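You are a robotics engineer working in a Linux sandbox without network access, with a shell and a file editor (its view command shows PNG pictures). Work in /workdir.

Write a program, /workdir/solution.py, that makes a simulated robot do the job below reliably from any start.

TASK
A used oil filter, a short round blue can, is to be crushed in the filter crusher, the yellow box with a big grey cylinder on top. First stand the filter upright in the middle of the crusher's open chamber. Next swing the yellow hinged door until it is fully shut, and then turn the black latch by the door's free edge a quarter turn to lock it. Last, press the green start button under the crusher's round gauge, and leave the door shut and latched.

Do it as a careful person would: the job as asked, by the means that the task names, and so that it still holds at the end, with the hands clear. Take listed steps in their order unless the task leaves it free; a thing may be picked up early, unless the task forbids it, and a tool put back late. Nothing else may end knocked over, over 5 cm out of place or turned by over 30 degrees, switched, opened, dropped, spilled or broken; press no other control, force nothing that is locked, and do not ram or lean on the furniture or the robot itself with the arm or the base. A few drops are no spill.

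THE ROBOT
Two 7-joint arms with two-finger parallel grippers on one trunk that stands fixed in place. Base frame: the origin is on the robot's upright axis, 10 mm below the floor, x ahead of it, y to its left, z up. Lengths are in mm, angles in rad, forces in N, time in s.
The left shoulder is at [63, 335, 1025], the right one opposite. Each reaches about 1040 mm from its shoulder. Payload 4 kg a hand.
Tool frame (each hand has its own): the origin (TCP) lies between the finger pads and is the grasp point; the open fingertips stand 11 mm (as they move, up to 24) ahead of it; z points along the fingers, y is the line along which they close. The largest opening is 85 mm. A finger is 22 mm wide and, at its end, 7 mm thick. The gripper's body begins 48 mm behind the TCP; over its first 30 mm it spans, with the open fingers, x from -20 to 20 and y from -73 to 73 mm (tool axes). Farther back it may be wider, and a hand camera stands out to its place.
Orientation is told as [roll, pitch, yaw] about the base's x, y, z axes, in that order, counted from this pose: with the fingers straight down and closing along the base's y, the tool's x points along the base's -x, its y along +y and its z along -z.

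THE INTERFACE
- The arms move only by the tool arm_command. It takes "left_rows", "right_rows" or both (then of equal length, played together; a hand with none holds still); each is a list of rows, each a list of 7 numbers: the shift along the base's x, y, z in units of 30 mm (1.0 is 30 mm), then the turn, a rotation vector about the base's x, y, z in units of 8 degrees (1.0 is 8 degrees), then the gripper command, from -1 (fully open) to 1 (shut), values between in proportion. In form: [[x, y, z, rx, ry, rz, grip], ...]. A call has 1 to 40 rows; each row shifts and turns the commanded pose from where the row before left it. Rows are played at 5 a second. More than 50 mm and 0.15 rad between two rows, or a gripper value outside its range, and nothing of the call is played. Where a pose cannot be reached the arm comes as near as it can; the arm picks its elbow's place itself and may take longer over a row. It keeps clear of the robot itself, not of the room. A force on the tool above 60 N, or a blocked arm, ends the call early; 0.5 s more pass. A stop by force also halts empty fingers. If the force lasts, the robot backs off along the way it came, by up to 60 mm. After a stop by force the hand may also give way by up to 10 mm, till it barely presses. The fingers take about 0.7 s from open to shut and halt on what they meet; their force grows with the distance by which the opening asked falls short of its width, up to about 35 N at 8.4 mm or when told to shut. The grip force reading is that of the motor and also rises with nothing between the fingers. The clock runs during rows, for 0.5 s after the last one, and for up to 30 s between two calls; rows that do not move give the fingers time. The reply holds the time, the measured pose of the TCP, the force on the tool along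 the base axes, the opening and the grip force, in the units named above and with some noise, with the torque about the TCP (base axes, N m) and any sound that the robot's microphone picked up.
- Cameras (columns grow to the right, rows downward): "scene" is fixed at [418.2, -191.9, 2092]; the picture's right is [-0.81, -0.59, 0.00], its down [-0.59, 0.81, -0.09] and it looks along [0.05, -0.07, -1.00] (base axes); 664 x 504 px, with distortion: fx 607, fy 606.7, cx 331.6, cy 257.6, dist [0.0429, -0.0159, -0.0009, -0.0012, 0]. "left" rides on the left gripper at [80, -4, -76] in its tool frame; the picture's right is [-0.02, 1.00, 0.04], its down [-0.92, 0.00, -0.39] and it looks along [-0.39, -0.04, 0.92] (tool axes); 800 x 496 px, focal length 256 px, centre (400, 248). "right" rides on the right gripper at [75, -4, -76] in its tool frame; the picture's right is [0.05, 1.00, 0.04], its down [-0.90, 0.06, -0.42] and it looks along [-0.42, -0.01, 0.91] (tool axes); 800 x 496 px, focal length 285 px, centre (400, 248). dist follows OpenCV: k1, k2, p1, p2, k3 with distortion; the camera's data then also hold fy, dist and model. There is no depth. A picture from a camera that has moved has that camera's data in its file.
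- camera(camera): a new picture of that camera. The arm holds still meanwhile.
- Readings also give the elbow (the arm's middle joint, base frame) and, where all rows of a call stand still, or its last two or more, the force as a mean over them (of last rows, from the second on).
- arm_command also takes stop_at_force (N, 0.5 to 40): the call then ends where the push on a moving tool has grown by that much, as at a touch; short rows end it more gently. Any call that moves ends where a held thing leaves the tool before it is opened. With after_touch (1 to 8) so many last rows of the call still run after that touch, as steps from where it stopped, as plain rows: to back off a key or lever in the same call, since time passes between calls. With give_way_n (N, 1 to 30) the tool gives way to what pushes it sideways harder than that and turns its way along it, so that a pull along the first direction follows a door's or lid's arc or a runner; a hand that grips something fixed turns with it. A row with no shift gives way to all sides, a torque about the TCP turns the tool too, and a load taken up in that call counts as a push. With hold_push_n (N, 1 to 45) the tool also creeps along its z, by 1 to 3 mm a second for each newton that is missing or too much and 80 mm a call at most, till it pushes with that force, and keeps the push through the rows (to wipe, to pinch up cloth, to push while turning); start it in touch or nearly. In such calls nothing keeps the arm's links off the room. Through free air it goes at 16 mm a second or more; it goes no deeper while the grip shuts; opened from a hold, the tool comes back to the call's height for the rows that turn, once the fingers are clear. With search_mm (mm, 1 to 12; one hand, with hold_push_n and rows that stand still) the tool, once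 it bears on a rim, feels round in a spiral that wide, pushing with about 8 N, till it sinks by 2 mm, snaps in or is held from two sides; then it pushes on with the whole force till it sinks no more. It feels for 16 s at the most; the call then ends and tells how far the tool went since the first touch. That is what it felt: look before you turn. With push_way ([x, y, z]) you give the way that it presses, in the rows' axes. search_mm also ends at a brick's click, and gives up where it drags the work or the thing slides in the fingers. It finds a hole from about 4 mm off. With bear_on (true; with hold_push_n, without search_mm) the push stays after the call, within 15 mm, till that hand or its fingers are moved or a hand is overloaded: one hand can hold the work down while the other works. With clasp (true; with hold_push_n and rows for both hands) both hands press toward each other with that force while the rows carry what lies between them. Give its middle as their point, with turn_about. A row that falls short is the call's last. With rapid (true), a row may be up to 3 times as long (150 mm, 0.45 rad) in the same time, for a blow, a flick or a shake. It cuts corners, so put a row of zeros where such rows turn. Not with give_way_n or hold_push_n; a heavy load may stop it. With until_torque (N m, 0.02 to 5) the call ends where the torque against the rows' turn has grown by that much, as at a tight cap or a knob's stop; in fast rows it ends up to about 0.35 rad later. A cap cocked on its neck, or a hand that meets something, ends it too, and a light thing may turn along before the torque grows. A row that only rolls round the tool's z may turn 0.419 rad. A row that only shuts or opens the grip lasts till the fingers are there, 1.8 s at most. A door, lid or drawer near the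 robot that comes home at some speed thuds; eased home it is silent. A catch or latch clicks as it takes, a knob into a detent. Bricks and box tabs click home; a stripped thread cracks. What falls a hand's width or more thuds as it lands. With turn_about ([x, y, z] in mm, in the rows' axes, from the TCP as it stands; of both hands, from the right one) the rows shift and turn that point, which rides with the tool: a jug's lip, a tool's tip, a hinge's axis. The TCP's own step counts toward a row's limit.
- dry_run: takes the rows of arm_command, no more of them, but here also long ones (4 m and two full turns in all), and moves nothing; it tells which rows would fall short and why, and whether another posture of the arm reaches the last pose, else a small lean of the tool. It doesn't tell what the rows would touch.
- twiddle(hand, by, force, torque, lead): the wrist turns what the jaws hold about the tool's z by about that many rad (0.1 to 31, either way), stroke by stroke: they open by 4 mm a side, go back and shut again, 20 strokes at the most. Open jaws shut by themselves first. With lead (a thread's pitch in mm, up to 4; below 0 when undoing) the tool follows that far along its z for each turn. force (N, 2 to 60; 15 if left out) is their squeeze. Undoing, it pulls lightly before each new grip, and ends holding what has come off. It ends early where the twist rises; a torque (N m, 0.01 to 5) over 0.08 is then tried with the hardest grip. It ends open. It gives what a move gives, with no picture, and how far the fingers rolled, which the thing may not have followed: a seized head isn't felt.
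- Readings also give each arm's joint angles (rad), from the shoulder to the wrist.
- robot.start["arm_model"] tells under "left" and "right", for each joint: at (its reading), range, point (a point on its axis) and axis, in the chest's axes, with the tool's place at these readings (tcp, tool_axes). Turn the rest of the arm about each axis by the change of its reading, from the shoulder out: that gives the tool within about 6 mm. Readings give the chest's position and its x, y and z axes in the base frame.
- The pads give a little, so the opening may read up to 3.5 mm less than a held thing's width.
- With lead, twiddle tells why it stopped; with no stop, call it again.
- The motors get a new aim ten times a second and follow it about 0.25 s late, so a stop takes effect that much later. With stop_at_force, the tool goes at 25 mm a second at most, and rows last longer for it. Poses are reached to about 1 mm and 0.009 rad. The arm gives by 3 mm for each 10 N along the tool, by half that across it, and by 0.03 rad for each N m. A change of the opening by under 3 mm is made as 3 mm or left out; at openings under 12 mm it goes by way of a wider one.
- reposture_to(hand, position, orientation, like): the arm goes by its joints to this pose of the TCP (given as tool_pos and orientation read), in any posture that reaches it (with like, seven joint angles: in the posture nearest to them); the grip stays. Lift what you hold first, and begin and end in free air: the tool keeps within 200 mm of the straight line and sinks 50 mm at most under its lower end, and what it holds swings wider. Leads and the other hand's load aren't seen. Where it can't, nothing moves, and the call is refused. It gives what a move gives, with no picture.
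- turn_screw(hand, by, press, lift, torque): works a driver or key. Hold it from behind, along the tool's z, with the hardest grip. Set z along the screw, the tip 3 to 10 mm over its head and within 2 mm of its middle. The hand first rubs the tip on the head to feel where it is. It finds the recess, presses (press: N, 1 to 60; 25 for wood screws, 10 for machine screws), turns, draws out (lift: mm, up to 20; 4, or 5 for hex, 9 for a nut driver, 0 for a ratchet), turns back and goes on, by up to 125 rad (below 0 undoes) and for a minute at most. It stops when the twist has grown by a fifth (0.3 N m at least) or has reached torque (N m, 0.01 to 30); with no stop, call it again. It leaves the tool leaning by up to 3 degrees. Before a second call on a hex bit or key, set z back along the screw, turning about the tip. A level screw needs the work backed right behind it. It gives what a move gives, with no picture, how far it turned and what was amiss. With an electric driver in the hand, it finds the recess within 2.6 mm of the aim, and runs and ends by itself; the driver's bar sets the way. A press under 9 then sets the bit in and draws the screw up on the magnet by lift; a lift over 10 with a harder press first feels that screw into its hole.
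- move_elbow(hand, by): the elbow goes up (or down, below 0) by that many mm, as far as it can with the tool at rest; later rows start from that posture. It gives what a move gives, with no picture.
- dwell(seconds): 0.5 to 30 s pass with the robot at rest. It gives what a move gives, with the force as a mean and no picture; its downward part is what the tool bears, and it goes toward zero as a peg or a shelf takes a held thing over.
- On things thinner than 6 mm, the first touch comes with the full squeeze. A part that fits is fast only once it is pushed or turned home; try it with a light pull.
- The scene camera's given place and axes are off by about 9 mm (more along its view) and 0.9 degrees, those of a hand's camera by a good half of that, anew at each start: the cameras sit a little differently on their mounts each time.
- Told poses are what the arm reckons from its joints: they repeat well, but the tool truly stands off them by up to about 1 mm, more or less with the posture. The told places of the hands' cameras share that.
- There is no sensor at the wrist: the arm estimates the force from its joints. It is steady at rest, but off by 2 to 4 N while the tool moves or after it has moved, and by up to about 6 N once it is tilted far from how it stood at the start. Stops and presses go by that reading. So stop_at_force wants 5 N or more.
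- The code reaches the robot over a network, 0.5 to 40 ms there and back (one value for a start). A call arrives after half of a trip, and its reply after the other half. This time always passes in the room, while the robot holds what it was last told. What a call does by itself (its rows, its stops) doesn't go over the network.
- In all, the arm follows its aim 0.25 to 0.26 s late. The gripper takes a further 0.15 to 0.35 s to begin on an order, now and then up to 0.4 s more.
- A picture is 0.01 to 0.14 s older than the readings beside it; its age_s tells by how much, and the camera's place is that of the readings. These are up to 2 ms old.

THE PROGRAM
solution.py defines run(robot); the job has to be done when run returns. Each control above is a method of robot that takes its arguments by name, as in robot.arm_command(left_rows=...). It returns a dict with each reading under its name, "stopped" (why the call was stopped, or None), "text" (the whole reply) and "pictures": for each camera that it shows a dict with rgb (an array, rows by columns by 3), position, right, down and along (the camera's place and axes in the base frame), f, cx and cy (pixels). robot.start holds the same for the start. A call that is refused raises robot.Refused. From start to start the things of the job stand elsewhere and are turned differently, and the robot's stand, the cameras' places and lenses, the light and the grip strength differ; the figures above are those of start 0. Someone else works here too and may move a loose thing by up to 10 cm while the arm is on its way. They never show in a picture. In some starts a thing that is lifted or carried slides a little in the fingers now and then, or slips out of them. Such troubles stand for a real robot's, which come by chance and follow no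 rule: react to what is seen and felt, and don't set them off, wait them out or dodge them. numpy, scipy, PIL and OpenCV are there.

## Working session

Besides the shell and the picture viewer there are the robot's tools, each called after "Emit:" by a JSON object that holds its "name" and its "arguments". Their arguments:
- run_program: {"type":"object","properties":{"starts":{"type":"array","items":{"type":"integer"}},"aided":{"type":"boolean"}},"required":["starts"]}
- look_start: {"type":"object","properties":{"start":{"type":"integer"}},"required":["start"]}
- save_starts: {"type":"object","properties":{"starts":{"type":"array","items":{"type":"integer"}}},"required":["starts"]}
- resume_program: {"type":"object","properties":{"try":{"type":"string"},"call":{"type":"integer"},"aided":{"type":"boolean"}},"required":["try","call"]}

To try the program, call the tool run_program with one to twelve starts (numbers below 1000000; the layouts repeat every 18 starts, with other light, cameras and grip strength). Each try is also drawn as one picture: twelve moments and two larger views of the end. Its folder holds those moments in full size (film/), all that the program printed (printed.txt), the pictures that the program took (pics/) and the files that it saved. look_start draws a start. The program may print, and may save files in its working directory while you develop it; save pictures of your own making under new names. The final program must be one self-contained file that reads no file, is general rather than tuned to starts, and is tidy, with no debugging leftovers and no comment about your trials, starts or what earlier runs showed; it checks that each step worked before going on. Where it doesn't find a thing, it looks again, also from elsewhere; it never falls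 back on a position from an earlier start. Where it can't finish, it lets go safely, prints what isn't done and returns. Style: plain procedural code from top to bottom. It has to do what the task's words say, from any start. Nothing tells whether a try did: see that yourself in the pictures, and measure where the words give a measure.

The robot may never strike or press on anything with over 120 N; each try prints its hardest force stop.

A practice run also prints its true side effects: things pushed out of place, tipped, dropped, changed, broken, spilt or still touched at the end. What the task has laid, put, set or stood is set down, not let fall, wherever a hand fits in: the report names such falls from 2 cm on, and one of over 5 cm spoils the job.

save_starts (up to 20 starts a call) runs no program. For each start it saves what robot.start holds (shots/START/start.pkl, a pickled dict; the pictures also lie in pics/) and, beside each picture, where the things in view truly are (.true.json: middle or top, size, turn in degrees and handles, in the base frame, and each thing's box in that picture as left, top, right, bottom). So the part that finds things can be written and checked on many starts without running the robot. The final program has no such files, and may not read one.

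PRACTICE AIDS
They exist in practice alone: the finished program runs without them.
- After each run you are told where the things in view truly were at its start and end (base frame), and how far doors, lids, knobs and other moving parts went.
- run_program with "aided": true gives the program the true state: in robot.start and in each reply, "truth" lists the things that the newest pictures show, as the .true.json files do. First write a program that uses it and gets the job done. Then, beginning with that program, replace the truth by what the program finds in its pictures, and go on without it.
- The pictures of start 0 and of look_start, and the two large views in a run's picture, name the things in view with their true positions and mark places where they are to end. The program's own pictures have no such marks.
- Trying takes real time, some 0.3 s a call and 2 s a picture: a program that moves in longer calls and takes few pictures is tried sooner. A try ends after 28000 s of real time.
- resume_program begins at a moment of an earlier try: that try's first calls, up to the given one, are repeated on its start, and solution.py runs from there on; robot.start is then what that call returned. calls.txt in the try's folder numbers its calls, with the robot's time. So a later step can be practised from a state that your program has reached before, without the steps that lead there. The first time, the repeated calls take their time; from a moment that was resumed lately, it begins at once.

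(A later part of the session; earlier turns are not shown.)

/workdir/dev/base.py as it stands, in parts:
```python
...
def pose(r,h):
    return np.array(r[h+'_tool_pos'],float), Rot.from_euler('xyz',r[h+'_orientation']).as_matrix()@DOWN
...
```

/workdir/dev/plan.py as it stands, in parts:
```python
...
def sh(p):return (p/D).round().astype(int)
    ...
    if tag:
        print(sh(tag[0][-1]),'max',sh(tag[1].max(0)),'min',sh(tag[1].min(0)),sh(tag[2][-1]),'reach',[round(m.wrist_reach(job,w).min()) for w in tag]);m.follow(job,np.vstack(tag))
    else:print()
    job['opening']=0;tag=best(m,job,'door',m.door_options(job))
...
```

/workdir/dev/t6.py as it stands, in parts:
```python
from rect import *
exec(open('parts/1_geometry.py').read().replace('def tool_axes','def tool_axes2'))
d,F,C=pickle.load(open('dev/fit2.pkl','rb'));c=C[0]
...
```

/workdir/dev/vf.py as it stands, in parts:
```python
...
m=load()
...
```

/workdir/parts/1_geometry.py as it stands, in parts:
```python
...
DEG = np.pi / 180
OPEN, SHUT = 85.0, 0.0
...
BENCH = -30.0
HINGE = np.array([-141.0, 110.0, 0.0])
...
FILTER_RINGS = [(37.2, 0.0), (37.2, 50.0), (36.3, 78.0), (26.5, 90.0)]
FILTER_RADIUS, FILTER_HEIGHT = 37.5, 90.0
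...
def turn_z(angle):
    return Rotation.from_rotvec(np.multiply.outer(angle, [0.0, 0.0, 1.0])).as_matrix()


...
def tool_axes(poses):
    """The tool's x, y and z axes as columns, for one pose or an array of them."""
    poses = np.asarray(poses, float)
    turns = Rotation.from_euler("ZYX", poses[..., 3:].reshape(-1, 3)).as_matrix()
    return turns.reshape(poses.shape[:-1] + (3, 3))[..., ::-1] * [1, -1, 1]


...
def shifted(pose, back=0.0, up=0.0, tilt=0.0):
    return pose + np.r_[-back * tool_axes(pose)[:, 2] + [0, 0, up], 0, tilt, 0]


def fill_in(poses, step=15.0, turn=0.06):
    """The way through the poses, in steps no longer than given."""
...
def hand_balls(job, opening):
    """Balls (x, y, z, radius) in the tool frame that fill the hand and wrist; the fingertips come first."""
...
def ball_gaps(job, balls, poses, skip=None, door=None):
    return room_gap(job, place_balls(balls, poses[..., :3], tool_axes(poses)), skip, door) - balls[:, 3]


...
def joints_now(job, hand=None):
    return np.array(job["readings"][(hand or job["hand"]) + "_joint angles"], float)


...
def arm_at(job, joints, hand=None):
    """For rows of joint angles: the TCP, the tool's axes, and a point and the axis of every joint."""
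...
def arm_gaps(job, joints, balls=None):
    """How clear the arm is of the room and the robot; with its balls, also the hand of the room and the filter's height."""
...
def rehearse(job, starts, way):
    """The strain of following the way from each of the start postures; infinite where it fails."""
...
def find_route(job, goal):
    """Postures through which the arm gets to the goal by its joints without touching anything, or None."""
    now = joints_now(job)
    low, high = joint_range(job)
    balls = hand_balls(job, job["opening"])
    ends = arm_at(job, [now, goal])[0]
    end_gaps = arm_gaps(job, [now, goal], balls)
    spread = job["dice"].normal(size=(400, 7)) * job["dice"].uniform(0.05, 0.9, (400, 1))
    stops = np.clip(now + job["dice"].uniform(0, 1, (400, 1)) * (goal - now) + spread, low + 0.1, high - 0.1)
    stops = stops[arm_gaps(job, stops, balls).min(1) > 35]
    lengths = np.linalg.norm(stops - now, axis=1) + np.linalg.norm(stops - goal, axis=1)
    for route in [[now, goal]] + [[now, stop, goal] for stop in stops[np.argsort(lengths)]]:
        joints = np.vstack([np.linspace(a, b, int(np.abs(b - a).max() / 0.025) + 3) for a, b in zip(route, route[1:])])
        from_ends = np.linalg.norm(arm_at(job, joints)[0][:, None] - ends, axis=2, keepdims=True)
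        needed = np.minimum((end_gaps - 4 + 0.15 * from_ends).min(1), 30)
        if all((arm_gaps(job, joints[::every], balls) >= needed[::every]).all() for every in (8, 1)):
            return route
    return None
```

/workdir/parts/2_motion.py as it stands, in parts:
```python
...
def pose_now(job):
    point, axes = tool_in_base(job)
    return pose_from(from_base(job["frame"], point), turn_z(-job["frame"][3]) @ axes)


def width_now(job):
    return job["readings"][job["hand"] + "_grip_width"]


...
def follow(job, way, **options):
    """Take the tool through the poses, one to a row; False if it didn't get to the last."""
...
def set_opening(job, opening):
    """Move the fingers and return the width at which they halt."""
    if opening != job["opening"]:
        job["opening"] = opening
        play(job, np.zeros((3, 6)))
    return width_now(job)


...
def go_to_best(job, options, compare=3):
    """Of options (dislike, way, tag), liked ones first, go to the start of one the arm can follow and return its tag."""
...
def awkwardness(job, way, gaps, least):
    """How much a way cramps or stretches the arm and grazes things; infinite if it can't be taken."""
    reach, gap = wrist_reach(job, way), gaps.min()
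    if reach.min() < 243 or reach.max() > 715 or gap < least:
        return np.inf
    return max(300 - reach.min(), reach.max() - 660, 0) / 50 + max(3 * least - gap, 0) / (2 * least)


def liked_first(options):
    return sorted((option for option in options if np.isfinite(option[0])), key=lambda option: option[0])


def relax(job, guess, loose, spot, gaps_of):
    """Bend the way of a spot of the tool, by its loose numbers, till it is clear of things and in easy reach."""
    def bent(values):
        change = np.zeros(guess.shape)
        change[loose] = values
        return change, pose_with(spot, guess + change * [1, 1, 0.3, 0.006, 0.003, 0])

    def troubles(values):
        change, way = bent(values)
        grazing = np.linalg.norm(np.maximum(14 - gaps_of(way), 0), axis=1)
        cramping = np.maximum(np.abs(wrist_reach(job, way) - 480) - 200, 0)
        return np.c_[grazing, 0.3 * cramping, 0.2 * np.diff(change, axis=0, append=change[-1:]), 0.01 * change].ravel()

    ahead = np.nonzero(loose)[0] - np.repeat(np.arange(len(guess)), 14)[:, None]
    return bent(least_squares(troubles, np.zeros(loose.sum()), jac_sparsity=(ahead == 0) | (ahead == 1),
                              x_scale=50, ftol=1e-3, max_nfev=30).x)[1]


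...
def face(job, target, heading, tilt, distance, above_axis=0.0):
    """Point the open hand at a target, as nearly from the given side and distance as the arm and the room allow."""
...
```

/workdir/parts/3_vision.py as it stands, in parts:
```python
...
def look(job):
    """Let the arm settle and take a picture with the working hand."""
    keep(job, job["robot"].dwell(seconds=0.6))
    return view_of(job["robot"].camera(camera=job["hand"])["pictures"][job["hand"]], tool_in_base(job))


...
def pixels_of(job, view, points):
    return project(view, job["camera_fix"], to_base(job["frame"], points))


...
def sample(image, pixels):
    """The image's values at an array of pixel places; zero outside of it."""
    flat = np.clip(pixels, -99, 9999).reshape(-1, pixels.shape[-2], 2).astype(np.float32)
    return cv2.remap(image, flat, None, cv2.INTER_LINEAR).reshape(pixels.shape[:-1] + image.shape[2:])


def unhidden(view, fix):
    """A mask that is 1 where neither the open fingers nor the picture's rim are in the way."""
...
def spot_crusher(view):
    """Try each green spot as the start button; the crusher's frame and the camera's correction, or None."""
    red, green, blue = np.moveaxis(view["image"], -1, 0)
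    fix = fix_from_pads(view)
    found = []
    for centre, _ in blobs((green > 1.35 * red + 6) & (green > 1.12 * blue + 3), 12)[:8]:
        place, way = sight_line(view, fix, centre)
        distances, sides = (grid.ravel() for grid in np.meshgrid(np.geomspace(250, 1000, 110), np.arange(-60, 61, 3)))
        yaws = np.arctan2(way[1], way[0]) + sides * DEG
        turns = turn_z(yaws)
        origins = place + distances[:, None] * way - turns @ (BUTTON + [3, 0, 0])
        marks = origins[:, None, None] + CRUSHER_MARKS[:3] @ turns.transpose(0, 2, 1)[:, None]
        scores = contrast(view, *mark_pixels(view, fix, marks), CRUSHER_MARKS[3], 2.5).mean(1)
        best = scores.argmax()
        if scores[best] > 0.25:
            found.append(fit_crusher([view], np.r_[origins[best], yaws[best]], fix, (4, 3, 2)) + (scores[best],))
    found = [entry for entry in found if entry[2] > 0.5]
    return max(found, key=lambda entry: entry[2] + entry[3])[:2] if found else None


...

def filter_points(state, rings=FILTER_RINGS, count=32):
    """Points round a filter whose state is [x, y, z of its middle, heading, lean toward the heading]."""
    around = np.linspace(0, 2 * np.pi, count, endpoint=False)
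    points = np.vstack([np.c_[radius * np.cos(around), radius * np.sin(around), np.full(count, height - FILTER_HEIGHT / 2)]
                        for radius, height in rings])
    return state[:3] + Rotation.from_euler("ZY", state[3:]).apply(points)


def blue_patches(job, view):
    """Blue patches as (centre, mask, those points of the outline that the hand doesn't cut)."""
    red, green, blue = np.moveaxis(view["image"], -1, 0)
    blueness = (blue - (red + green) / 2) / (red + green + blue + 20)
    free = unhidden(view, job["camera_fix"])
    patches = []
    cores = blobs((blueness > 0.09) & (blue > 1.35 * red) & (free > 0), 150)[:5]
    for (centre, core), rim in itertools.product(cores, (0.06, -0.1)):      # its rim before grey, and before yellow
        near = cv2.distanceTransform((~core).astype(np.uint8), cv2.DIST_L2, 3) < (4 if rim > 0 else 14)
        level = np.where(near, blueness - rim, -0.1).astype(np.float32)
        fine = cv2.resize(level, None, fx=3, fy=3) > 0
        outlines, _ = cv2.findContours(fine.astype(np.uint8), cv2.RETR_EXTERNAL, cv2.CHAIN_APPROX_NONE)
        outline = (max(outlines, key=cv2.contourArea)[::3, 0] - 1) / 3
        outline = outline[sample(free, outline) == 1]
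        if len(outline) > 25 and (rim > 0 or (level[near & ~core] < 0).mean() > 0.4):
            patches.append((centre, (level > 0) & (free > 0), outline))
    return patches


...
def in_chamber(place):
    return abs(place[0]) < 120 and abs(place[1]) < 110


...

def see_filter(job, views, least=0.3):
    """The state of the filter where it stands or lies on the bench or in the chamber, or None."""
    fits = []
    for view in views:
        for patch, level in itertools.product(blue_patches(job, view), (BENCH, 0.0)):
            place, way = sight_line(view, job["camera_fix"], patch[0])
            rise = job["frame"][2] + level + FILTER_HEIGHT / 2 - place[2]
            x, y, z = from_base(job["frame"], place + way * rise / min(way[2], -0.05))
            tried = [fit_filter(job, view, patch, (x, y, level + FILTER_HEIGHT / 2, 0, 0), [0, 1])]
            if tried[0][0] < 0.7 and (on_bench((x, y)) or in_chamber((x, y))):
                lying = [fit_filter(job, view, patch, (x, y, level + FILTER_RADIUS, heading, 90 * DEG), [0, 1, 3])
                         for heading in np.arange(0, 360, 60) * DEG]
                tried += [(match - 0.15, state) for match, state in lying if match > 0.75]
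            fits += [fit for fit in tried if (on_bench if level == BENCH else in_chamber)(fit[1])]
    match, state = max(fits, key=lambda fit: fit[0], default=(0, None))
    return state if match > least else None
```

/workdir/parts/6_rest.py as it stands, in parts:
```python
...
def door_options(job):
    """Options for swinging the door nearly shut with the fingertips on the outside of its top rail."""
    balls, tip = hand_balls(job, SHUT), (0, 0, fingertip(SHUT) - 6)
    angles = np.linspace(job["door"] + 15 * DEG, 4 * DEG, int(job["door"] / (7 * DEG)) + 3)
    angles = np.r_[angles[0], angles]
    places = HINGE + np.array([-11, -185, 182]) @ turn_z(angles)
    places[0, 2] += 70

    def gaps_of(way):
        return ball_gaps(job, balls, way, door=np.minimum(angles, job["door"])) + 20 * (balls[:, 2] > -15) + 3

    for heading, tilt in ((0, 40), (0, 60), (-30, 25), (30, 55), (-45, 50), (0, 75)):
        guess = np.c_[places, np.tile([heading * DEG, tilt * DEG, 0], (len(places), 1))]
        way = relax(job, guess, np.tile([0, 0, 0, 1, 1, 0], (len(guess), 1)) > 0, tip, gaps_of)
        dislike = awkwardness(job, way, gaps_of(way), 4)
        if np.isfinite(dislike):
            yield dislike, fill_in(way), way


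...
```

```bash
cd /workdir && cat > dev/lg.sh <<'E'
#!/bin/sh
grep -v '^       filter\|^     fit\|^ *$' /workdir/runs/$1/log.txt | sed "s/ door [0-9.]* latch 90.0 btn.*//; s/'stop_at_force': /saf/; s/; the commanded pose.*//; s/  */ /g" | cut -c1-${2:-200}
E
chmod +x dev/lg.sh; dev/lg.sh 011_start7 | sed -n '8,82p'; for s in 0 2 8; do dev/lg.sh 011_start$s | grep -B3 -A1 'saf15.*latch -0'; done
```

```text
 door_angle 95.25 0.42
 seen [-286.7 22.4 15. 0. 0. ]
 look 4 t 52.4 [-306.4 -31.8 117.6 70. 21.9 0. ] q [-2.1 0.5 -0.5 2.2 2.3 -1.3 -0.6]
 seen [-287.1 22.7 15. 0. 0. ]
 play 7 {saf15} True t 57.0 [-301.6 -16.7 30.2 70. 10.1 0. ] w 85.0 F [-0.4 2.3 4.7] M [-0.5 0.4 0. ] | filter [-288.2 22.1 -6. ]
 look 5 t 58.1 [-301.6 -16.7 30.5 69.8 10.1 -0. ] q [-2.1 0.9 -0.5 2.2 2.2 -1.1 -0.3]
 seen [-286.7 24.2 15. 0. 0. ]
 play 3 {saf15} True t 60.9 [-287.9 21.7 23.7 70. 10.1 -0. ] w 85.0 F [-0.5 2.1 4.1] M [-0.5 0.2 -0.2] | filter [-288.2 22.1 -6. ]
 play 3 {} True t 62.7 [-287.9 21.1 23.8 69.8 10.1 -0. ] w 75.6 F [-0.5 2.2 4.2] M [-0.5 0.2 -0.3] | filter [-288.2 22.1 -6. ]
 look 6 t 63.8 [-287.9 21.1 23.8 69.8 10.1 -0. ] q [-2. 1. -0.5 2.3 2.1 -1. -0.2]
 play 10 {} True t 66.4 [-186.7 2.3 64.5 45. 10. 0.2] w 70.7 F [0.8 3.4 2.2] M [-0.5 0.8 -0.1] | filter [-190.1 1.8 16. ]
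 look 7 t 67.5 [-186.8 2. 64.2 44.9 10. 0.2] q [-2. 0.9 -0.7 2.4 1.4 -0.9 0.1]
 !! 70.3 ["stopped in row 5 (right hand): the force on the tool changed by as much as was asked
 play 24 {saf15} False t 70.3 [-146.9 10.3 68.4 37.5 10.7 1. ] w 70.7 F [0.6 3.2 1.3] M [-0.4 0.7 -0.2] | filter [-157. 5.2 21. ]
 !! 74.3 ["stopped in row 17 (right hand): the force on the tool changed by as much as was asked
 play 35 {saf6} False t 74.3 [-148.2 9.8 47.8 38.1 10.6 1.2] w 70.7 F [-0.1 3. 4.4] M [-0.4 0.8 -0.1] | filter [-158.4 5.1 -0. ]
 play 3 {} True t 75.9 [-147.5 10. 48. 38.1 10.8 1.1] w 84.7 F [-0.7 1.4 5.1] M [-0.4 0.6 -0.1] | filter [-161.1 3.5 -5. ]
 play 10 {} True t 78.4 [-189. -22.9 142.7 37.7 22.5 0.7] w 84.7 F [0.5 3.2 4. ] M [-0.5 0.6 -0.2] | filter [-161.1 3.5 -6. ]
 look 8 t 79.6 [-189.1 -22.5 142.5 37.8 22.3 0.7] q [-2.2 0.3 -0.8 2.4 1.6 -0.8 -0.6]
 seen [-161. 3.6 15. 0. 0. ]
 look 9 t 86.7 [-198. -40.2 117.8 49.8 21.8 -0.1] q [-2.1 0.5 -0.7 2.2 1.9 -0.9 -0.6]
 seen [-161.1 3.8 15. 0. 0. ]
 play 7 {saf15} True t 91.4 [-188.2 -28.2 30.1 50.2 9.9 0.1] w 84.7 F [0.4 1.6 3.9] M [-0.4 0.6 0.1] | filter [-161.1 3.5 -6. ]
 look 10 t 92.5 [-188.3 -28.2 30.2 50.2 10. 0.2] q [-2.1 1. -0.7 2.3 1.7 -0.9 -0.1]
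 seen [-165.7 0.7 15. 0. 0. ]
 play 3 {saf15} True t 95.8 [-168.1 -1.4 23.4 50.2 10. 0.2] w 84.7 F [-0.1 2. 5.1] M [-0.5 0.7 -0. ] | filter [-161.1 3.5 -6. ]
 play 3 {} True t 97.3 [-168. -1.6 23.7 50. 10. 0.1] w 74.9 F [0.2 0.6 5.5] M [-0.6 0.5 -0.1] | filter [-162.8 6.2 -6. ]
 look 11 t 98.5 [-168. -1.4 23.7 50. 10. 0.1] q [-2. 1.1 -0.7 2.3 1.6 -0.8 0. ]
 play 0 {} True t 98.5 [-168. -1.4 23.7 50. 10. 0.1] w 74.9 F [-0.2 0.6 5.1] M [-0.6 0.6 -0. ] | filter [-162.8 6.2 -6. ]
 look 12 t 99.7 [-168. -1.4 23.7 50. 10. 0.1] q [-2. 1.1 -0.7 2.3 1.6 -0.8 0. ]
 !! 105.7 ["stopped in row 14 (right hand): the force on the tool changed by as much as was asked
 play 29 {saf15} False t 105.7 [-108.5 14.5 68.9 29.2 11.3 0.7] w 72.1 F [-1.4 2.6 4. ] M [-0.5 0.8 -0.3] | filter [-140.2 -1.2 32. ]
 !! 107.2 ["stopped in row 5 (right hand): the force on the tool changed by as much as was asked
 play 16 {saf6} False t 107.2 [-108.7 14.9 68.9 29.1 11.3 0.4] w 72.1 F [-0.3 3.1 4.5] M [-0.5 0.9 -0.2] | filter [-140.2 -1.2 32. ]
 play 3 {} True t 108.7 [-108.4 14.2 69.1 29.1 11.4 0.5] w 85.0 F [-1.2 3.7 6.2] M [-0.5 0.9 -0.2] | filter [-148. -1.1 26. ]
 play 17 {} True t 115.3 [-219.4 -51.1 110. 41.5 16. 0.1] w 85.0 F [0.5 2.7 3.2] M [-0.3 0.5 -0.1] | filter [-199.1 -18.1 -6. ]
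 look 13 t 116.4 [-219.1 -51. 109.8 41.6 15.9 0.1] q [-2.6 1.2 -1.5 2.4 0. 0.1 1.3]
 seen [-198.8 -17.2 15. 0. 0. ]
 travel False [-0.1 0.6 -0.5 0.2 -2.1 0.9 2.1]
 travel False [-0.8 0.8 -1.6 0.1 -1.9 1.4 1.8]
 travel False [-0.9 0.8 -1.6 0.1 -1.9 1.4 1.8]
 travel False [-0.4 0.6 -0.9 0.3 -2.2 1.2 2.1]
 travel False [-0.4 0.6 -0.8 0.3 -2.2 1.2 2.1]
 travel False [-0.5 0.7 -1. 0.3 -2.1 1.3 2. ]
 travel False [-0.6 0.6 -1.1 0.5 -2.2 1.4 2.1]
 travel False [-0.6 0.6 -1.1 0.5 -2.2 1.4 2.1]
 travel False [-0.4 0.5 -0.8 0.5 -2.4 1.3 2.2]
 travel False [-0.6 0.5 0.5 0.4 2.2 1.4 -0.7]
 look 14 t 136.2 [-228. -17.2 157.8 0.2 66.1 0.4] q [-2.1 0.5 -1.9 1.9 0.8 1.1 -0.9]
 seen [-200.3 -18.8 15. 0. 0. ]
 play 8 {saf15} True t 141.4 [-222.3 -18.4 60.7 0.1 60.3 0.2] w 85.0 F [1. 1.6 1.3] M [-0.4 0.4 -0.1] | filter [-199.1 -18.1 -6. ]
 look 15 t 142.5 [-222.2 -18.5 60.9 0.1 60.3 0.2] q [-2. 0.4 -1.6 2.3 1.1 0.7 -1.2]
 seen [-198.4 -17.5 15. 0. 0. ]
 play 3 {saf15} True t 145.3 [-200.4 -17.1 25.8 0.3 60.3 0.4] w 85.0 F [1.1 2.5 3. ] M [-0.6 0.5 -0. ] | filter [-199.1 -18.1 -6. ]
 play 3 {} True t 147.3 [-200.5 -17.3 25.8 0.2 60.3 0.2] w 74.9 F [0.4 3.1 2.7] M [-0.5 0.3 -0.1] | filter [-199.2 -16.7 -6. ]
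 look 16 t 148.4 [-200.6 -17.4 25.8 0.1 60.2 0.2] q [-1.8 0.5 -1.3 2.3 1.3 0.6 -1.4]
 play 5 {} True t 150.0 [-241.4 -39.8 33.5 -0.1 60.3 -0. ] w 74.9 F [ 1.4 1.8 -0.4] M [-0.4 0.5 -0.1] | filter [-239.9 -39.9 2. ]
 look 17 t 151.2 [-241.3 -39.8 33.4 -0.1 60.3 -0. ] q [-2. 0.4 -1.5 2.4 1.3 0.5 -1.3]
 play 0 {saf15} True t 151.2 [-241.3 -39.8 33.4 -0.1 60.3 -0. ] w 74.9 F [ 1.4 1.8 -0.4] M [-0.4 0.5 -0.1] | filter [-239.9 -39.9 2. ]
 !! 153.6 ["stopped in row 9 (right hand): the force on the tool changed by as much as was asked
 play 11 {saf6} False t 153.6 [-241.4 -39.8 26.1 -0.1 60.3 -0. ] w 74.9 F [ 0.7 1.4 -1.3] M [-0.3 0.3 -0.1] | filter [-239.9 -39.9 -5. ]
 play 3 {} True t 155.1 [-241.4 -39.8 26.1 -0.1 60.3 -0. ] w 85.0 F [0.2 1.3 1.6] M [-0.3 0.2 -0.1] | filter [-239.9 -39.9 -6. ]
 play 11 {} True t 157.9 [-268.4 -40.4 158.4 0.1 66.1 -0. ] w 85.0 F [1.6 2.2 1.5] M [-0.3 0.4 -0.3] | filter [-239.9 -39.9 -6. ]
 look 18 t 159.0 [-268.4 -40.1 158.2 -0.2 66.1 -0.3] q [-2.4 0.5 -2.1 2. 0.8 1.1 -0.8]
 seen [-240.9 -40.4 15. 0. 0. ]
 travel False [-0.2 0.1 -0.8 0.1 -0.6 -0.5 -0.5]
 look 19 t 178.9 [-277.7 -84.1 118. 49.8 22. -0.2] q [-2.2 0.4 -0.4 2.3 2.1 -1.2 -0.5]
 seen [-239.9 -39.8 15. 0. 0. ]
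 play 7 {saf15} True t 183.5 [-267.5 -71.9 30.2 50.1 10.1 0.2] w 85.0 F [1. 2.1 4.8] M [-0.4 0.6 0.1] | filter [-239.9 -39.9 -6. ]
 look 20 t 184.6 [-267.5 -72.1 30.5 50. 10.2 0.2] q [-2.2 0.9 -0.4 2.3 2. -1.1 -0.1]
 seen [-239.6 -39.4 15. 0. 0. ]
 play 3 {saf15} True t 187.6 [-241.4 -41.1 23.6 50.1 10.1 0.2] w 85.0 F [0.3 2.4 4.7] M [-0.4 0.6 -0. ] | filter [-239.9 -39.9 -6. ]
 play 3 {} True t 189.7 [-241.3 -41.7 23.7 50. 10.1 0.2] w 74.9 F [0.1 2.6 4.8] M [-0.4 0.5 -0. ] | filter [-239.9 -39.9 -6. ]
 look 21 t 190.8 [-241.3 -41.7 23.8 50. 10.1 0.2] q [-2.1 1. -0.5 2.3 1.8 -1. 0. ]
 play 7 {} True t 192.8 [-176.7 -6.1 64.4 42.3 10.4 0. ] w 74.9 F [0.1 2.6 1.5] M [-0.5 0.6 -0.1] | filter [-175.4 -4.1 35. ]
 play 3 {} True t 136.4 [-225. -127. 186.4 0.1 -0. -92.7] w 0.0 F [ 0.1 -1.7 -6. ] M [ 0.4 -0.7 0.7] | filter [ 1. 0.6 23.2] door -0.0 latch -0.0 btn -0.0 ndl -0.0 ram 0.1
 play 8 {} True t 144.3 [-167.8 -155.2 36.8 0.1 15.1 -0.1] w 0.0 F [ 0.2 -0.8 -3.7] M [ 0.3 -0.4 0.5] | filter [ 1. 0.6 23.2] door -0.0 latch -0.0 btn -0.0 ndl -0.0 ram 0.1
 !! 147.3 ['heard: click', "stopped in row 13 (right hand): the force on the tool changed by as much as was asked
 play 14 {saf15} False t 147.3 [-155.7 -154.7 37.9 0.1 15. -0.1] w 0.0 F [-4.6 -1.6 -3.6] M [ 0.4 -0.7 0.4] | filter [ 1. 0.6 23.2] door -0.0 latch -0.0 btn 3.1 ndl 168.0 ram 18.9
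 play 8 {} True t 149.4 [-218.4 -155.1 106.4 -0.2 15.1 -0.1] w 0.0 F [-0.1 -2.6 -4.3] M [ 0.3 -0.6 0.6] | filter [ 1. 0.6 23.2] door -0.0 latch -0.0 btn -0.0 ndl 166.6 ram 46.1
 play 3 {} True t 154.8 [-225.4 -126.3 184.9 0.5 0.1 -90.7] w 0.0 F [2.6 0.8 0.7] M [-0.3 -0.3 -0. ] | filter [-0.9 -2. 23.3] door -0.0 latch -0.0 btn -0.0 ndl -0.0 ram 0.1
 play 8 {} True t 162.2 [-167.3 -153.8 37.6 -0.2 14.9 -0.3] w 0.0 F [ 0.5 3.2 -0.7] M [-0.2 -0.4 -0.4] | filter [-0.9 -2. 23.3] door -0.0 latch -0.0 btn -0.0 ndl -0.0 ram 0.1
 !! 165.3 ['heard: click', "stopped in row 13 (right hand): the force on the tool changed by as much as was asked
 play 14 {saf15} False t 165.3 [-156.7 -154.5 37.6 -0.2 14.9 -0.3] w 0.0 F [-6.1 3.2 -0.3] M [-0.3 -0.5 -0.2] | filter [-0.9 -2. 23.3] door -0.0 latch -0.0 btn 2.1 ndl 168.0 ram 17.2
 play 8 {} True t 167.6 [-217.3 -153.9 106.5 0.2 15.1 0.3] w 0.0 F [ 2.2 2.1 -1.4] M [-0.3 -0.5 -0.3] | filter [-0.9 -2. 23.3] door -0.0 latch -0.0 btn -0.0 ndl 166.5 ram 46.6
 play 3 {} True t 152.6 [-224.7 -127.5 185.8 0.2 0.2 -93. ] w 0.0 F [-2.4 0.6 0.2] M [ 0.3 0.5 -0.1] | filter [ 3.3 -0.2 25.3] door -0.0 latch -0.0 btn -0.0 ndl -0.0 ram 0.1
 play 8 {} True t 161.0 [-168.2 -155. 36.9 -0.1 15. -0.1] w 0.0 F [-4.7 1.8 -0.2] M [ 0.1 0.3 -0.3] | filter [ 3.3 -0.2 25.3] door -0.0 latch -0.0 btn -0.0 ndl -0.0 ram 0.1
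 !! 164.3 ['heard: click', "stopped in row 14 (right hand): the force on the tool changed by as much as was asked
 play 14 {saf15} False t 164.3 [-155. -154.6 37.7 -0. 15. -0. ] w 0.0 F [-11.1 0.7 1. ] M [ 0.1 0. -0.1] | filter [ 3.3 -0.2 25.3] door -0.0 latch -0.0 btn 2.3 ndl 168.0 ram 17.8
 play 8 {} True t 166.5 [-218. -154. 106.5 -0. 15. -0. ] w 0.0 F [-2.3 -0.2 0.4] M [0.3 0.4 0.1] | filter [ 3.3 -0.2 24.3] door -0.0 latch -0.0 btn -0.0 ndl 166.8 ram 45.8
```

```bash
cd /workdir && dev/lg.sh 011_start3 400 | grep -B3 -A5 'left the tool\|out of reach'
```

```text
 play 3 {saf15} True t 69.8 [-385. 17. 24. -10. 10.1 -0.1] w 85.1 F [-2. 3.2 -0.9] M [ 0. -0.1 -0.3] | filter [-382.4 16.7 -5.7]
 play 3 {} True t 71.4 [-385.1 17.3 24.2 -10. 10.1 -0. ] w 74.3 F [-2.4 3.7 -0.7] M [-0.2 -0.2 -0.3] | filter [-382.4 16.7 -5.7]
 look 6 t 72.5 [-385.2 17.2 24.2 -10. 10.1 -0.1] q [ 1.4 0.9 0.2 2.3 -1.5 -1.3 -0. ]
 !! 76.8 ['stopped in row 16 (right hand): the held thing left the tool
 play 18 {} False t 76.8 [-201.6 2.1 69.8 -4.5 10. 0. ] w 0.0 F [-1.4 3.3 -1.3] M [-0. -0.5 -0.3] | filter [-228.5 1.9 -5.7]
 play 3 {} True t 78.9 [-201.2 1.5 69. -4.5 10.2 -0.1] w 85.1 F [-2.2 3.3 -0.9] M [-0.1 -0.2 -0.2] | filter [-225.5 1.1 -5.7]
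 play 10 {} True t 81.6 [-255.7 6.2 163.6 -4.4 21.7 0.3] w 85.1 F [-1.4 2.4 -1.6] M [-0.1 -0.3 -0.3] | filter [-225.5 1.1 -5.7]
 look 7 t 82.7 [-255.6 5.9 163.1 -4.6 21.7 0.2] q [ 1.1 0.4 0.4 2.1 -1.4 -0.7 0.7]
 seen [-224.5 1.1 15. 0. 0. ]
--
 play 4 {saf12} True t 154.5 [-181.6 -126.9 189.6 0.4 14.9 0.2] w 23.9 F [-1.7 3.2 -0.9] M [-0.1 -0.2 -0.3] | filter [-0.2 -0.3 24.3] door -0.0 latch 90.0 btn -0.0 ndl -0.0 ram 0.1
 play 3 {} True t 156.3 [-182.5 -126.5 189.5 -0.1 14.9 0.2] w 8.8 F [-0.8 5.2 -0.9] M [-0.1 0.3 -0.2] | filter [-0.2 -0.3 24.3] door -0.0 latch 90.0 btn -0.0 ndl -0.0 ram 0.1
 play 20 {} True t 160.8 [-182.4 -122.9 185.4 -14.6 -0.5 -90.5] w 9.2 F [-4.2 5.4 -1.4] M [ 1.5 -0.4 0.5] | filter [-0.2 -0.3 24.3] door -0.0 latch -0.0 btn -0.0 ndl -0.0 ram 0.1
 !! 162.8 ["right hand out of reach, approached as far as the arm can: row 1 (row 1: the arm can't take that pose from this posture; short by 0.0 mm and 0.052 rad)"]
 play 3 {} False t 162.8 [-182.4 -123. 185.6 -14.6 -0.3 -89.8] w 23.6 F [-2.9 4.2 -2.6] M [ 0.1 -0.4 -0.3] | filter [-0.2 -0.3 24.3] door -0.0 latch -0.0 btn -0.0 ndl -0.0 ram 0.1
 play 4 {} True t 164.1 [-226. -112.7 185.3 -14.5 -0.3 -89.8] w 23.6 F [-1.1 3.4 -2.2] M [ 0.1 -0.3 -0.3] | filter [-0.2 -0.3 24.3] door -0.0 latch -0.0 btn -0.0 ndl -0.0 ram 0.1
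 play 3 {} True t 165.6 [-225.9 -112.7 185.4 -14.5 -0.3 -89.8] w 0.0 F [-1.3 3.3 -2.2] M [ 0.1 -0.3 -0.3] | filter [-0.2 -0.3 24.3] door -0.0 latch -0.0 btn -0.0 ndl -0.0 ram 0.1
 play 8 {} True t 174.2 [-168. -154.4 42.1 -0.2 24.9 -0.2] w 0.0 F [-1.5 2.4 -1.4] M [-0. -0.4 -0.2] | filter [-0.2 -0.3 24.3] door -0.0 latch -0.0 btn -0.0 ndl -0.0 ram 0.1
 !! 177.4 ['heard: click', "stopped in row 13 (right hand): the force on the tool changed by as much as was asked
```

```bash
cd /workdir && cat > parts/5_load.py <<'E'


# ---------------------------------------------------------------- loading the filter

ABOVE_MIDDLE = 7.0      # how far above its middle the filter is held
SIDE_TILT = 10 * DEG    # a steeper hand doesn't fit under the ram
GATE = -175.0           # x at which a carried filter is still clear of the chamber's sill
CHAMBER_PLACE = np.array([-2, 0, FILTER_HEIGHT / 2, 0, 0])
BENCH_PLACES = [np.array([x, y, BENCH + FILTER_HEIGHT / 2, 0, 0]) for x, y in ((-240, -40), (-250, -170), (-340, -60))]


def find_filter(job, last_place):
    """Look where the filter last was, then all over the bench and into the chamber."""
    chamber_sight = (-60, -10, 80), 0, 15
    sights = [((-300, -100, 60), 0, 40), ((-330, 200, 60), -30, 40), chamber_sight,
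              ((-260, -250, 60), 0, 45), ((-330, 20, 60), 30, 60), ((-230, 240, 60), 0, 55)]
    if last_place is not None:
        sights.insert(0, chamber_sight if in_chamber(last_place) else ((*last_place[:2], 60), 0, 35))
    for place, heading, tilt in sights:
        if face(job, place, heading * DEG, tilt * DEG, 170):
            state = see_filter(job, [look(job)], 0.45)
            if state is not None:
                return state
    raise RuntimeError("the filter is nowhere to be seen")


def grasp_of(state, heading, tilt):
    return np.r_[state[:3] + Rotation.from_euler("ZY", state[3:]).apply([0, 0, ABOVE_MIDDLE]), heading, tilt, 0]


def ways_off(job, grasp):
    """The open hand's ways from around the filter to a place with a good view of it, as (dislike, way), liked first."""
    balls = hand_balls(job, OPEN)
    ways = []
    if in_chamber(grasp):
        straight = fill_in([grasp, shifted(grasp, back=58, up=-5)])
        for heading in (0, 45 * DEG):
            outside = [[-195, 0, 70, heading, SIDE_TILT, 0], [-220, -15, 115, heading, 15 * DEG, 0]]
            guess = fill_in([straight[-1], *outside], 25, 0.15)
            loose = np.outer(np.arange(len(guess)) > 0, [0, 1, 1, 1, 1, 0]) > 0
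            ways.append(fill_in([*straight[:-1], *relax(job, guess, loose, lambda way: ball_gaps(job, balls, way))]))
    else:
        above = shifted(grasp, back=55, up=85, tilt=12 * DEG * np.cos(grasp[4]))
        ways.append(fill_in([grasp, shifted(grasp, back=42), above]))
    options = [(awkwardness(job, way, ball_gaps(job, balls, way), 2), way) for way in ways]
    return sorted(options, key=lambda option: option[0])


def carrying_way(job, state, grasp, goal):
    """The way that carries the filter low, and round the door, to just above the goal pose, as (dislike, way)."""
    cargo = (filter_points(state, 12) - grasp[:3]) @ tool_axes(grasp)
    balls = np.vstack([hand_balls(job, 2 * FILTER_RADIUS), np.c_[cargo, np.zeros(len(cargo))]])
    lift = 28 if state[4] else 10
    stations = [grasp[:3] + [0, 0, lift + (6 if state[4] else 0)]]
    if (turn_z(job["door"]) @ (grasp[:3] - HINGE))[0] < 9:
        stations += [HINGE + turn_z(-job["door"]) @ [x, -278, stations[0][2]] for x in (-70, 50)]
    if in_chamber(goal) and not in_chamber(grasp):
        stations += [[GATE - 15, 0, stations[0][2]], [GATE - 1, 0, goal[2] + lift]]
    places = fill_in([np.r_[station, 0, 0, 0] for station in stations + [goal[:3] + [0, 0, lift]]], 25)[:, :3]
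    share = np.minimum(np.linspace(0, 1.2, len(places)), 1)[:, None]
    way = np.c_[places, grasp[3:] + share * (goal - grasp)[3:]]
    loose = np.zeros(way.shape, bool)
    loose[1:-1, [0, 1, 3]] = True
    loose[-1, 3] = not in_chamber(goal)

    def gaps_of(poses):     # reckoned a little higher, since it is meant to pass low over the bench and the floor
        return ball_gaps(job, balls, poses + [0, 0, 4, 0, 0, 0])

    way = fill_in(relax(job, way, loose, gaps_of) if loose.any() else way)
    close_from_the_start = np.maximum(6 - gaps_of(way[0]), 0)
    return awkwardness(job, way, gaps_of(way) + close_from_the_start, 2), way


def moving_options(job, state, tilts, places):
    """Options for standing the filter at one of the places, tagged with the way to it and the way with it."""
    headings = state[3] % (2 * np.pi) - np.array([0, 2 * np.pi]) if state[4] else np.arange(-100, 101, 10) * DEG
    grasps = []
    for heading, tilt in itertools.product(headings, tilts):
        grasp = grasp_of(state, heading, tilt + state[4])
        if ball_gaps(job, hand_balls(job, OPEN), grasp).min() > 2:
            dislike, way = ways_off(job, grasp)[0]
            grasps.append((dislike + 0.5 * abs(heading), way[::-1], grasp, tilt))
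    out_of_chamber = ways_off(job, grasp_of(CHAMBER_PLACE, 0, SIDE_TILT))
    for place, (dislike, approach, grasp, tilt) in itertools.product(places, liked_first(grasps)[:14]):
        strain, carry = carrying_way(job, state, grasp, grasp_of(place, 0, tilt))
        effort, away = (out_of_chamber if in_chamber(place) else ways_off(job, grasp_of(place, carry[-1, 3], tilt)))[0]
        if np.isfinite(strain + effort):
            yield dislike + strain + effort, np.vstack([approach, carry, away]), (approach, carry)


def holding(job):
    return job["opening"] == SHUT and 2 * FILTER_RADIUS - 15 < width_now(job) < 2 * FILTER_RADIUS + 6


def filter_shift(job, state):
    """How far the filter is now seen from the given state, as a change of pose; None if it is no longer there."""
    seen = see_filter(job, [look(job)], 0.4)
    if seen is None or np.linalg.norm(filter_points(seen) - filter_points(state), axis=1).max() > 9:
        return None
    return np.r_[seen[:2] - state[:2], 0, 0, 0, 0]


def sits_as_gripped(job):
    """Whether the far rim of the upright filter's top shows where it should, so that it hasn't slid in the fingers."""
    view, pose = look(job), pose_now(job)
    radius, height = FILTER_RINGS[-1]
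    rim = pose[:3] + turn_z(pose[3] + np.linspace(-0.5, 0.5, 9)) @ [radius, 0, height / 2 - ABOVE_MIDDLE]
    below, above = (sample(blueness(view), pixels_of(job, view, rim + [0, 0, rise])) for rise in (-4.5, 4.5))
    return np.median(below - above) > 0.1


def carry_filter(job, carry):
    """Carry the filter along the way; if it has slid or gets caught, stop where it can stand on the bench."""
    if in_chamber(carry[0]) or not in_chamber(carry[-1]):
        follow(job, carry, stop_at_force=20)
        return
    entry = max(np.argmax(carry[:, 2] > carry[-1, 2] - 0.1), 1)
    if follow(job, carry[:entry + 1], stop_at_force=20) and sits_as_gripped(job):
        if not follow(job, carry[entry + 1:], stop_at_force=12) and holding(job) and pose_now(job)[0] < -50:
            reached = np.linalg.norm(carry[:, :3] - pose_now(job)[:3], axis=1).argmin()
            follow(job, carry[entry:reached + 1][::-1], stop_at_force=25)


def leave_filter(job):
    """Lower the filter, if it is held, till it stands; then let go and draw the hand away."""
    if holding(job):
        pose = pose_now(job)
        lowest = (0 if in_chamber(pose) else BENCH) + FILTER_HEIGHT / 2 + ABOVE_MIDDLE - 8
        follow(job, fill_in([pose, shifted(pose, up=lowest - pose[2])], 1.5), stop_at_force=6)
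    set_opening(job, OPEN)
    options = [(dislike + rehearse(job, joints_now(job)[None], way)[0], way) for dislike, way in ways_off(job, pose_now(job))]
    follow(job, min(options, key=lambda option: option[0])[1])


def move_filter(job, state, approach, carry):
    """From the start of the approach: see that the filter is still there, take it, carry it and set it down."""
    set_opening(job, OPEN)
    shift = filter_shift(job, state)
    if shift is None:
        return
    if (follow(job, approach[:-3] + shift, stop_at_force=12) and filter_shift(job, state) is not None
            and follow(job, approach[-3:] + shift, stop_at_force=12)):
        set_opening(job, SHUT)
        if holding(job):
            carry_filter(job, carry + np.outer(np.linspace(1, 0, len(carry)), shift))
    leave_filter(job)


def load_filter(job):
    """Move the filter till it is seen upright in the chamber's middle; one that can't be taken from the side is first stood clear."""
    state, last_place = see_filter(job, job["views"], 0.3), None
    for _ in range(12):
        if state is None:
            state = find_filter(job, last_place)
        if not state[4] and np.hypot(*state[:2]) < 9:
            return
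        ways = None if state[4] else go_to_best(job, moving_options(job, state, [SIDE_TILT], [CHAMBER_PLACE]))
        if ways is None:
            tilts = np.array([10, 20] if state[4] else [10, 35, 60, 80]) * DEG
            ways = go_to_best(job, moving_options(job, state, tilts, [
                place for place in BENCH_PLACES if state[4] or np.linalg.norm(place - state) > 40]))
        if ways is None:
            raise RuntimeError("the filter is out of the arm's reach")
        move_filter(job, state, *ways)
        state, last_place = see_filter(job, [look(job)], 0.45), state
    raise RuntimeError("the filter would not stay in the middle of the chamber")
E
python3 - <<'E'
p='parts/3_vision.py';s=open(p).read()
s=s.replace("def filter_points(state, rings=FILTER_RINGS, count=32):","def filter_points(state, count=32):").replace("for radius, height in rings])","for radius, height in FILTER_RINGS])")
s=s.replace('''def blue_patches(job, view):''','''def blueness(view):
    red, green, blue = np.moveaxis(view["image"], -1, 0)
    return (blue - (red + green) / 2) / (red + green + blue + 20)


def blue_patches(job, view):''')
s=s.replace('''    red, green, blue = np.moveaxis(view["image"], -1, 0)
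    blueness = (blue - (red + green) / 2) / (red + green + blue + 20)
    free = unhidden(view, job["camera_fix"])
''','''    blue, free = blueness(view), unhidden(view, job["camera_fix"])
''').replace("(blueness > 0.09) & (blue > 1.35 * red) & (free > 0)",'(blue > 0.09) & (view["image"][..., 2] > 1.35 * view["image"][..., 0]) & (free > 0)').replace("blueness - rim","blue - rim")
s=s.replace("def see_filter(job, views, least=0.3):","def see_filter(job, views, least):")
open(p,'w').write(s)
p='parts/2_motion.py';s=open(p).read()
s=s.replace("def relax(job, guess, loose, spot, gaps_of):","def relax(job, guess, loose, gaps_of, spot=(0, 0, 0)):")
open(p,'w').write(s)
p='parts/6_rest.py';s=open(p).read()
s=s.replace("> 0, tip, gaps_of)","> 0, gaps_of, tip)")
open(p,'w').write(s)
p='parts/1_geometry.py';s=open(p).read()
a=s.index("    spread = job[\"dice\"].normal(size=(400, 7))")
s=s[:a]+'''
    def safe(joints):
        from_ends = np.linalg.norm(arm_at(job, joints)[0][:, None] - ends, axis=2, keepdims=True)
        return (arm_gaps(job, joints, balls) >= np.minimum((end_gaps - 4 + 0.15 * from_ends).min(1), 30)).all(1)

    def linked(start, end):
        joints = np.linspace(start, end, int(np.abs(end - start).max() / 0.025) + 3)
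        return safe(joints[::8]).all() and safe(joints).all()

    def extend(routes, stop):
        nearest = sorted(routes[1:], key=lambda route: np.linalg.norm(route[-1] - stop))[:1]
        for route in routes[:1] + nearest:
            if linked(route[-1], stop):
                routes.append(route + [stop])
                return route
        return None

    if linked(now, goal):
        return [now, goal]
    spread = job["dice"].normal(size=(500, 7)) * job["dice"].uniform(0.05, 0.9, (500, 1))
    stops = np.clip(now + job["dice"].uniform(0, 1, (500, 1)) * (goal - now) + spread, low + 0.1, high - 0.1)
    stops = stops[safe(stops)]
    from_start, from_goal = [[now]], [[goal]]
    for stop in stops[np.argsort(np.linalg.norm(stops - now, axis=1) + np.linalg.norm(stops - goal, axis=1))]:
        first, second = extend(from_start, stop), extend(from_goal, stop)
        if first and second:
            route, shorter = first + [stop] + second[::-1], [0]
            while shorter[-1] < len(route) - 1:
                onward = range(len(route) - 1, shorter[-1] + 1, -1)
                shorter.append(next((index for index in onward if linked(route[shorter[-1]], route[index])), shorter[-1] + 1))
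            return [route[index] for index in shorter]
    return None
'''
open(p,'w').write(s)
p='dev/plan.py';s=open(p).read()
s=s.replace("    if tag:\n        print(sh(tag[0][-1]),'max'","    if tag:\n        tag=(*tag,m.ways_off(job,m.grasp_of(m.CHAMBER_PLACE,0,m.SIDE_TILT))[0][1]);print(sh(tag[0][-1]),'gate',sh(tag[1][np.argmax(tag[1][:,2]>tag[1][-1,2]-.1)]),'max'")
open(p,'w').write(s)
E
dev/both.sh plan.py | grep -v 'latch\|button\|door' ; grep FAIL /tmp/a.txt /tmp/b.txt; python3 dev/vz.py 011_start7.10 011_start14.8 011_start3.11 011_start0.8
```

```text
0 [-182.6 -289. ]
   load 1.0s [0.3]  [-183 -289   22    0   10    0] gate [-176    0   62    0   10    0] max [-2  0 62  0 10  0] min [-190 -289   32    0   10    0] [-220  -15  115    0   15    0] reach [324, 365, 427]
1 [-311.  -116.4]
   load 1.9s [0.6, 0.7, 0.7]  [-311 -116   22  -20   10    0] gate [-176    0   62   -7   10    0] max [-2  0 62  0 10  0] min [-311 -116   32  -20   10    0] [-220  -15  115    0   15    0] reach [298, 316, 379]
2 [-342.9 -115.4]
   load 2.2s [0.8, 0.7, 0.8]  [-343 -115   22  -30   10    0] gate [-177    0   62   -9   10    0] max [-2  0 62  0 10  0] min [-343 -115   32  -30   10    0] [-220  -15  115    0   15    0] reach [340, 346, 387]
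3 [-379.9   19.8]
   load 2.4s [0.7, 0.8, 0.8]  [-380   20   22  -10   10    0] gate [-179    0   62   -3   10    0] max [-2 20 62  0 10  0] min [-380    0   32  -10   10    0] [-220  -15  115    0   15    0] reach [314, 317, 338]
4 [-354.1 -118.8]
   load 2.3s [0.7, 0.8, 0.8]  [-354 -119   22  -30   10    0] gate [-177    0   62   -8   10    0] max [-2  0 62  0 10  0] min [-354 -119   32  -30   10    0] [-220  -15  115    0   15    0] reach [328, 330, 369]
5 [-362.2   85.7]
   load 2.2s [0.6, 0.7, 0.6]  [-362   86   22    0   10    0] gate [-177    0   62    0   10    0] max [-2 86 62  0 10  0] min [-362    0   32    0   10    0] [-220  -15  115    0   15    0] reach [372, 387, 403]
6 [-365.6  -80.7]
   load 2.9s [0.9, 0.9, 1.0]  [-366  -81   22  -30   10    0] gate [-177   -1   62   -9   10    0] max [-2  0 62  0 10  0] min [-366  -81   32  -30   10    0] [-220  -15  115    0   15    0] reach [328, 328, 324]
7 [-287.8   19.5]
   load 3.3s [2.0, 2.0, 2.1]  [-288   20   22   70   10    0] gate [-163   12   62   43   10    0] max [-2 21 62 70 10  0] min [-288    0   32    0   10    0] [-220  -28  124  -23   39    0] reach [321, 264, 264]
8 [-381.9  183.2]
   load 3.4s [1.1, 1.3, 3.0]  [-382  183   22    0   10    0] gate [-179   -6   62    0   10    0] max [ -2 225  62   1  10   0] min [-427   -8   32    0   10    0] [-220  -15  115    0   15    0] reach [460, 364, 407]
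25 [-287.1   20.3]
   load 3.3s [2.0, 2.0, 2.1]  [-287   20   22   70   10    0] gate [-161   13   62   43   10    0] max [-2 21 62 70 10  0] min [-287    0   32    0   10    0] [-220  -28  125  -23   40    0] reach [320, 273, 263]
9 [-330.3 -216.8]
   load 1.8s [0.7, 0.4]  [-330 -217   22  -40   10    0] gate [-176    0   62   -9   10    0] max [-2  0 62  0 10  0] min [-330 -217   32  -40   10    0] [-220  -15  115    0   15    0] reach [307, 312, 361]
10 [-285.4  -61.4]
   load 0.8s [0.5]  [-285  -61   22    0   10    0] gate [-177    0   62    0   10    0] max [-2  0 62  0 10  0] min [-285  -61   32    0   10    0] [-220  -15  115    0   15    0] reach [297, 334, 424]
11 [-288.3 -168.2]
   load 2.4s [1.2, 1.3, 1.3]  [-288 -168   22  -30   10    0] gate [-180    0   62   -9   10    0] max [-2  0 62  0 10  0] min [-288 -168   32  -30   10    0] [-220  -15  115    0   15    0] reach [320, 331, 361]
12 [-221.6 -242.4]
   load 1.6s [0.6, 0.4]  [-222 -242   22   20   10    0] gate [-176    0   62    5   10    0] max [-2  0 62 20 10  0] min [-222 -242   32    0   10    0] [-220  -15  115    0   15    0] reach [325, 348, 412]
13 [-336.9 -238.5]
   load 2.2s [2.4, 0.4]  [-337 -239   22   40   10    0] gate [-165   -3   62   14   10    0] max [-2  0 62 40 10  0] min [-337 -239   32    0   10    0] [-220  -15  115    0   15    0] reach [297, 282, 305]
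14 [-192.4   14.8]
   load 1.9s [0.5, 0.6, 0.4]  [-192   15   22    0   10    0] gate [-177    0   62    0   10    0] max [-2 15 62  0 10  0] min [-192    0   32    0   10    0] [-220  -15  115    0   15    0] reach [371, 400, 382]
15 [-291.8 -213.9]
   load 2.4s [0.8, 1.2, 0.9]  [-292 -214   22  -40   10    0] gate [-179   -6   62   -9   10    0] max [-2  0 62  0 10  0] min [-292 -214   32  -40   10    0] [-220  -15  115    0   15    0] reach [313, 319, 332]
16 [-193.1  -61.4]
   load 0.9s [0.5]  [-193  -61   22    0   10    0] gate [-178    0   62    0   10    0] max [-2  0 62  0 10  0] min [-193  -61   32    0   10    0] [-220  -15  115    0   15    0] reach [342, 379, 394]
17 [-275.4 -128.5]
   load 1.7s [0.6, 0.6, 0.7]  [-275 -129   22  -20   10    0] gate [-176    0   62   -7   10    0] max [-2  0 62  0 10  0] min [-275 -129   32  -20   10    0] [-220  -15  115    0   15    0] reach [307, 322, 368]
43 [-287.1   20.3]
   load 2.7s [2.0, 2.0, 2.1]  [-287   20   22   70   10    0] gate [-158   13   62   42   10    0] max [-2 20 62 70 10  0] min [-287    0   32    0   10    0] [-220  -37  124  -27   37    0] reach [321, 276, 263]Traceback (most recent call last):
  File "/workdir/dev/vz.py", line 18, in <module>
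    print(a,F,m.see_filter(job,[v]))
              ~~~~~~~~~~~~^^^^^^^^^
TypeError: see_filter() missing 1 required positional argument: 'least'
```

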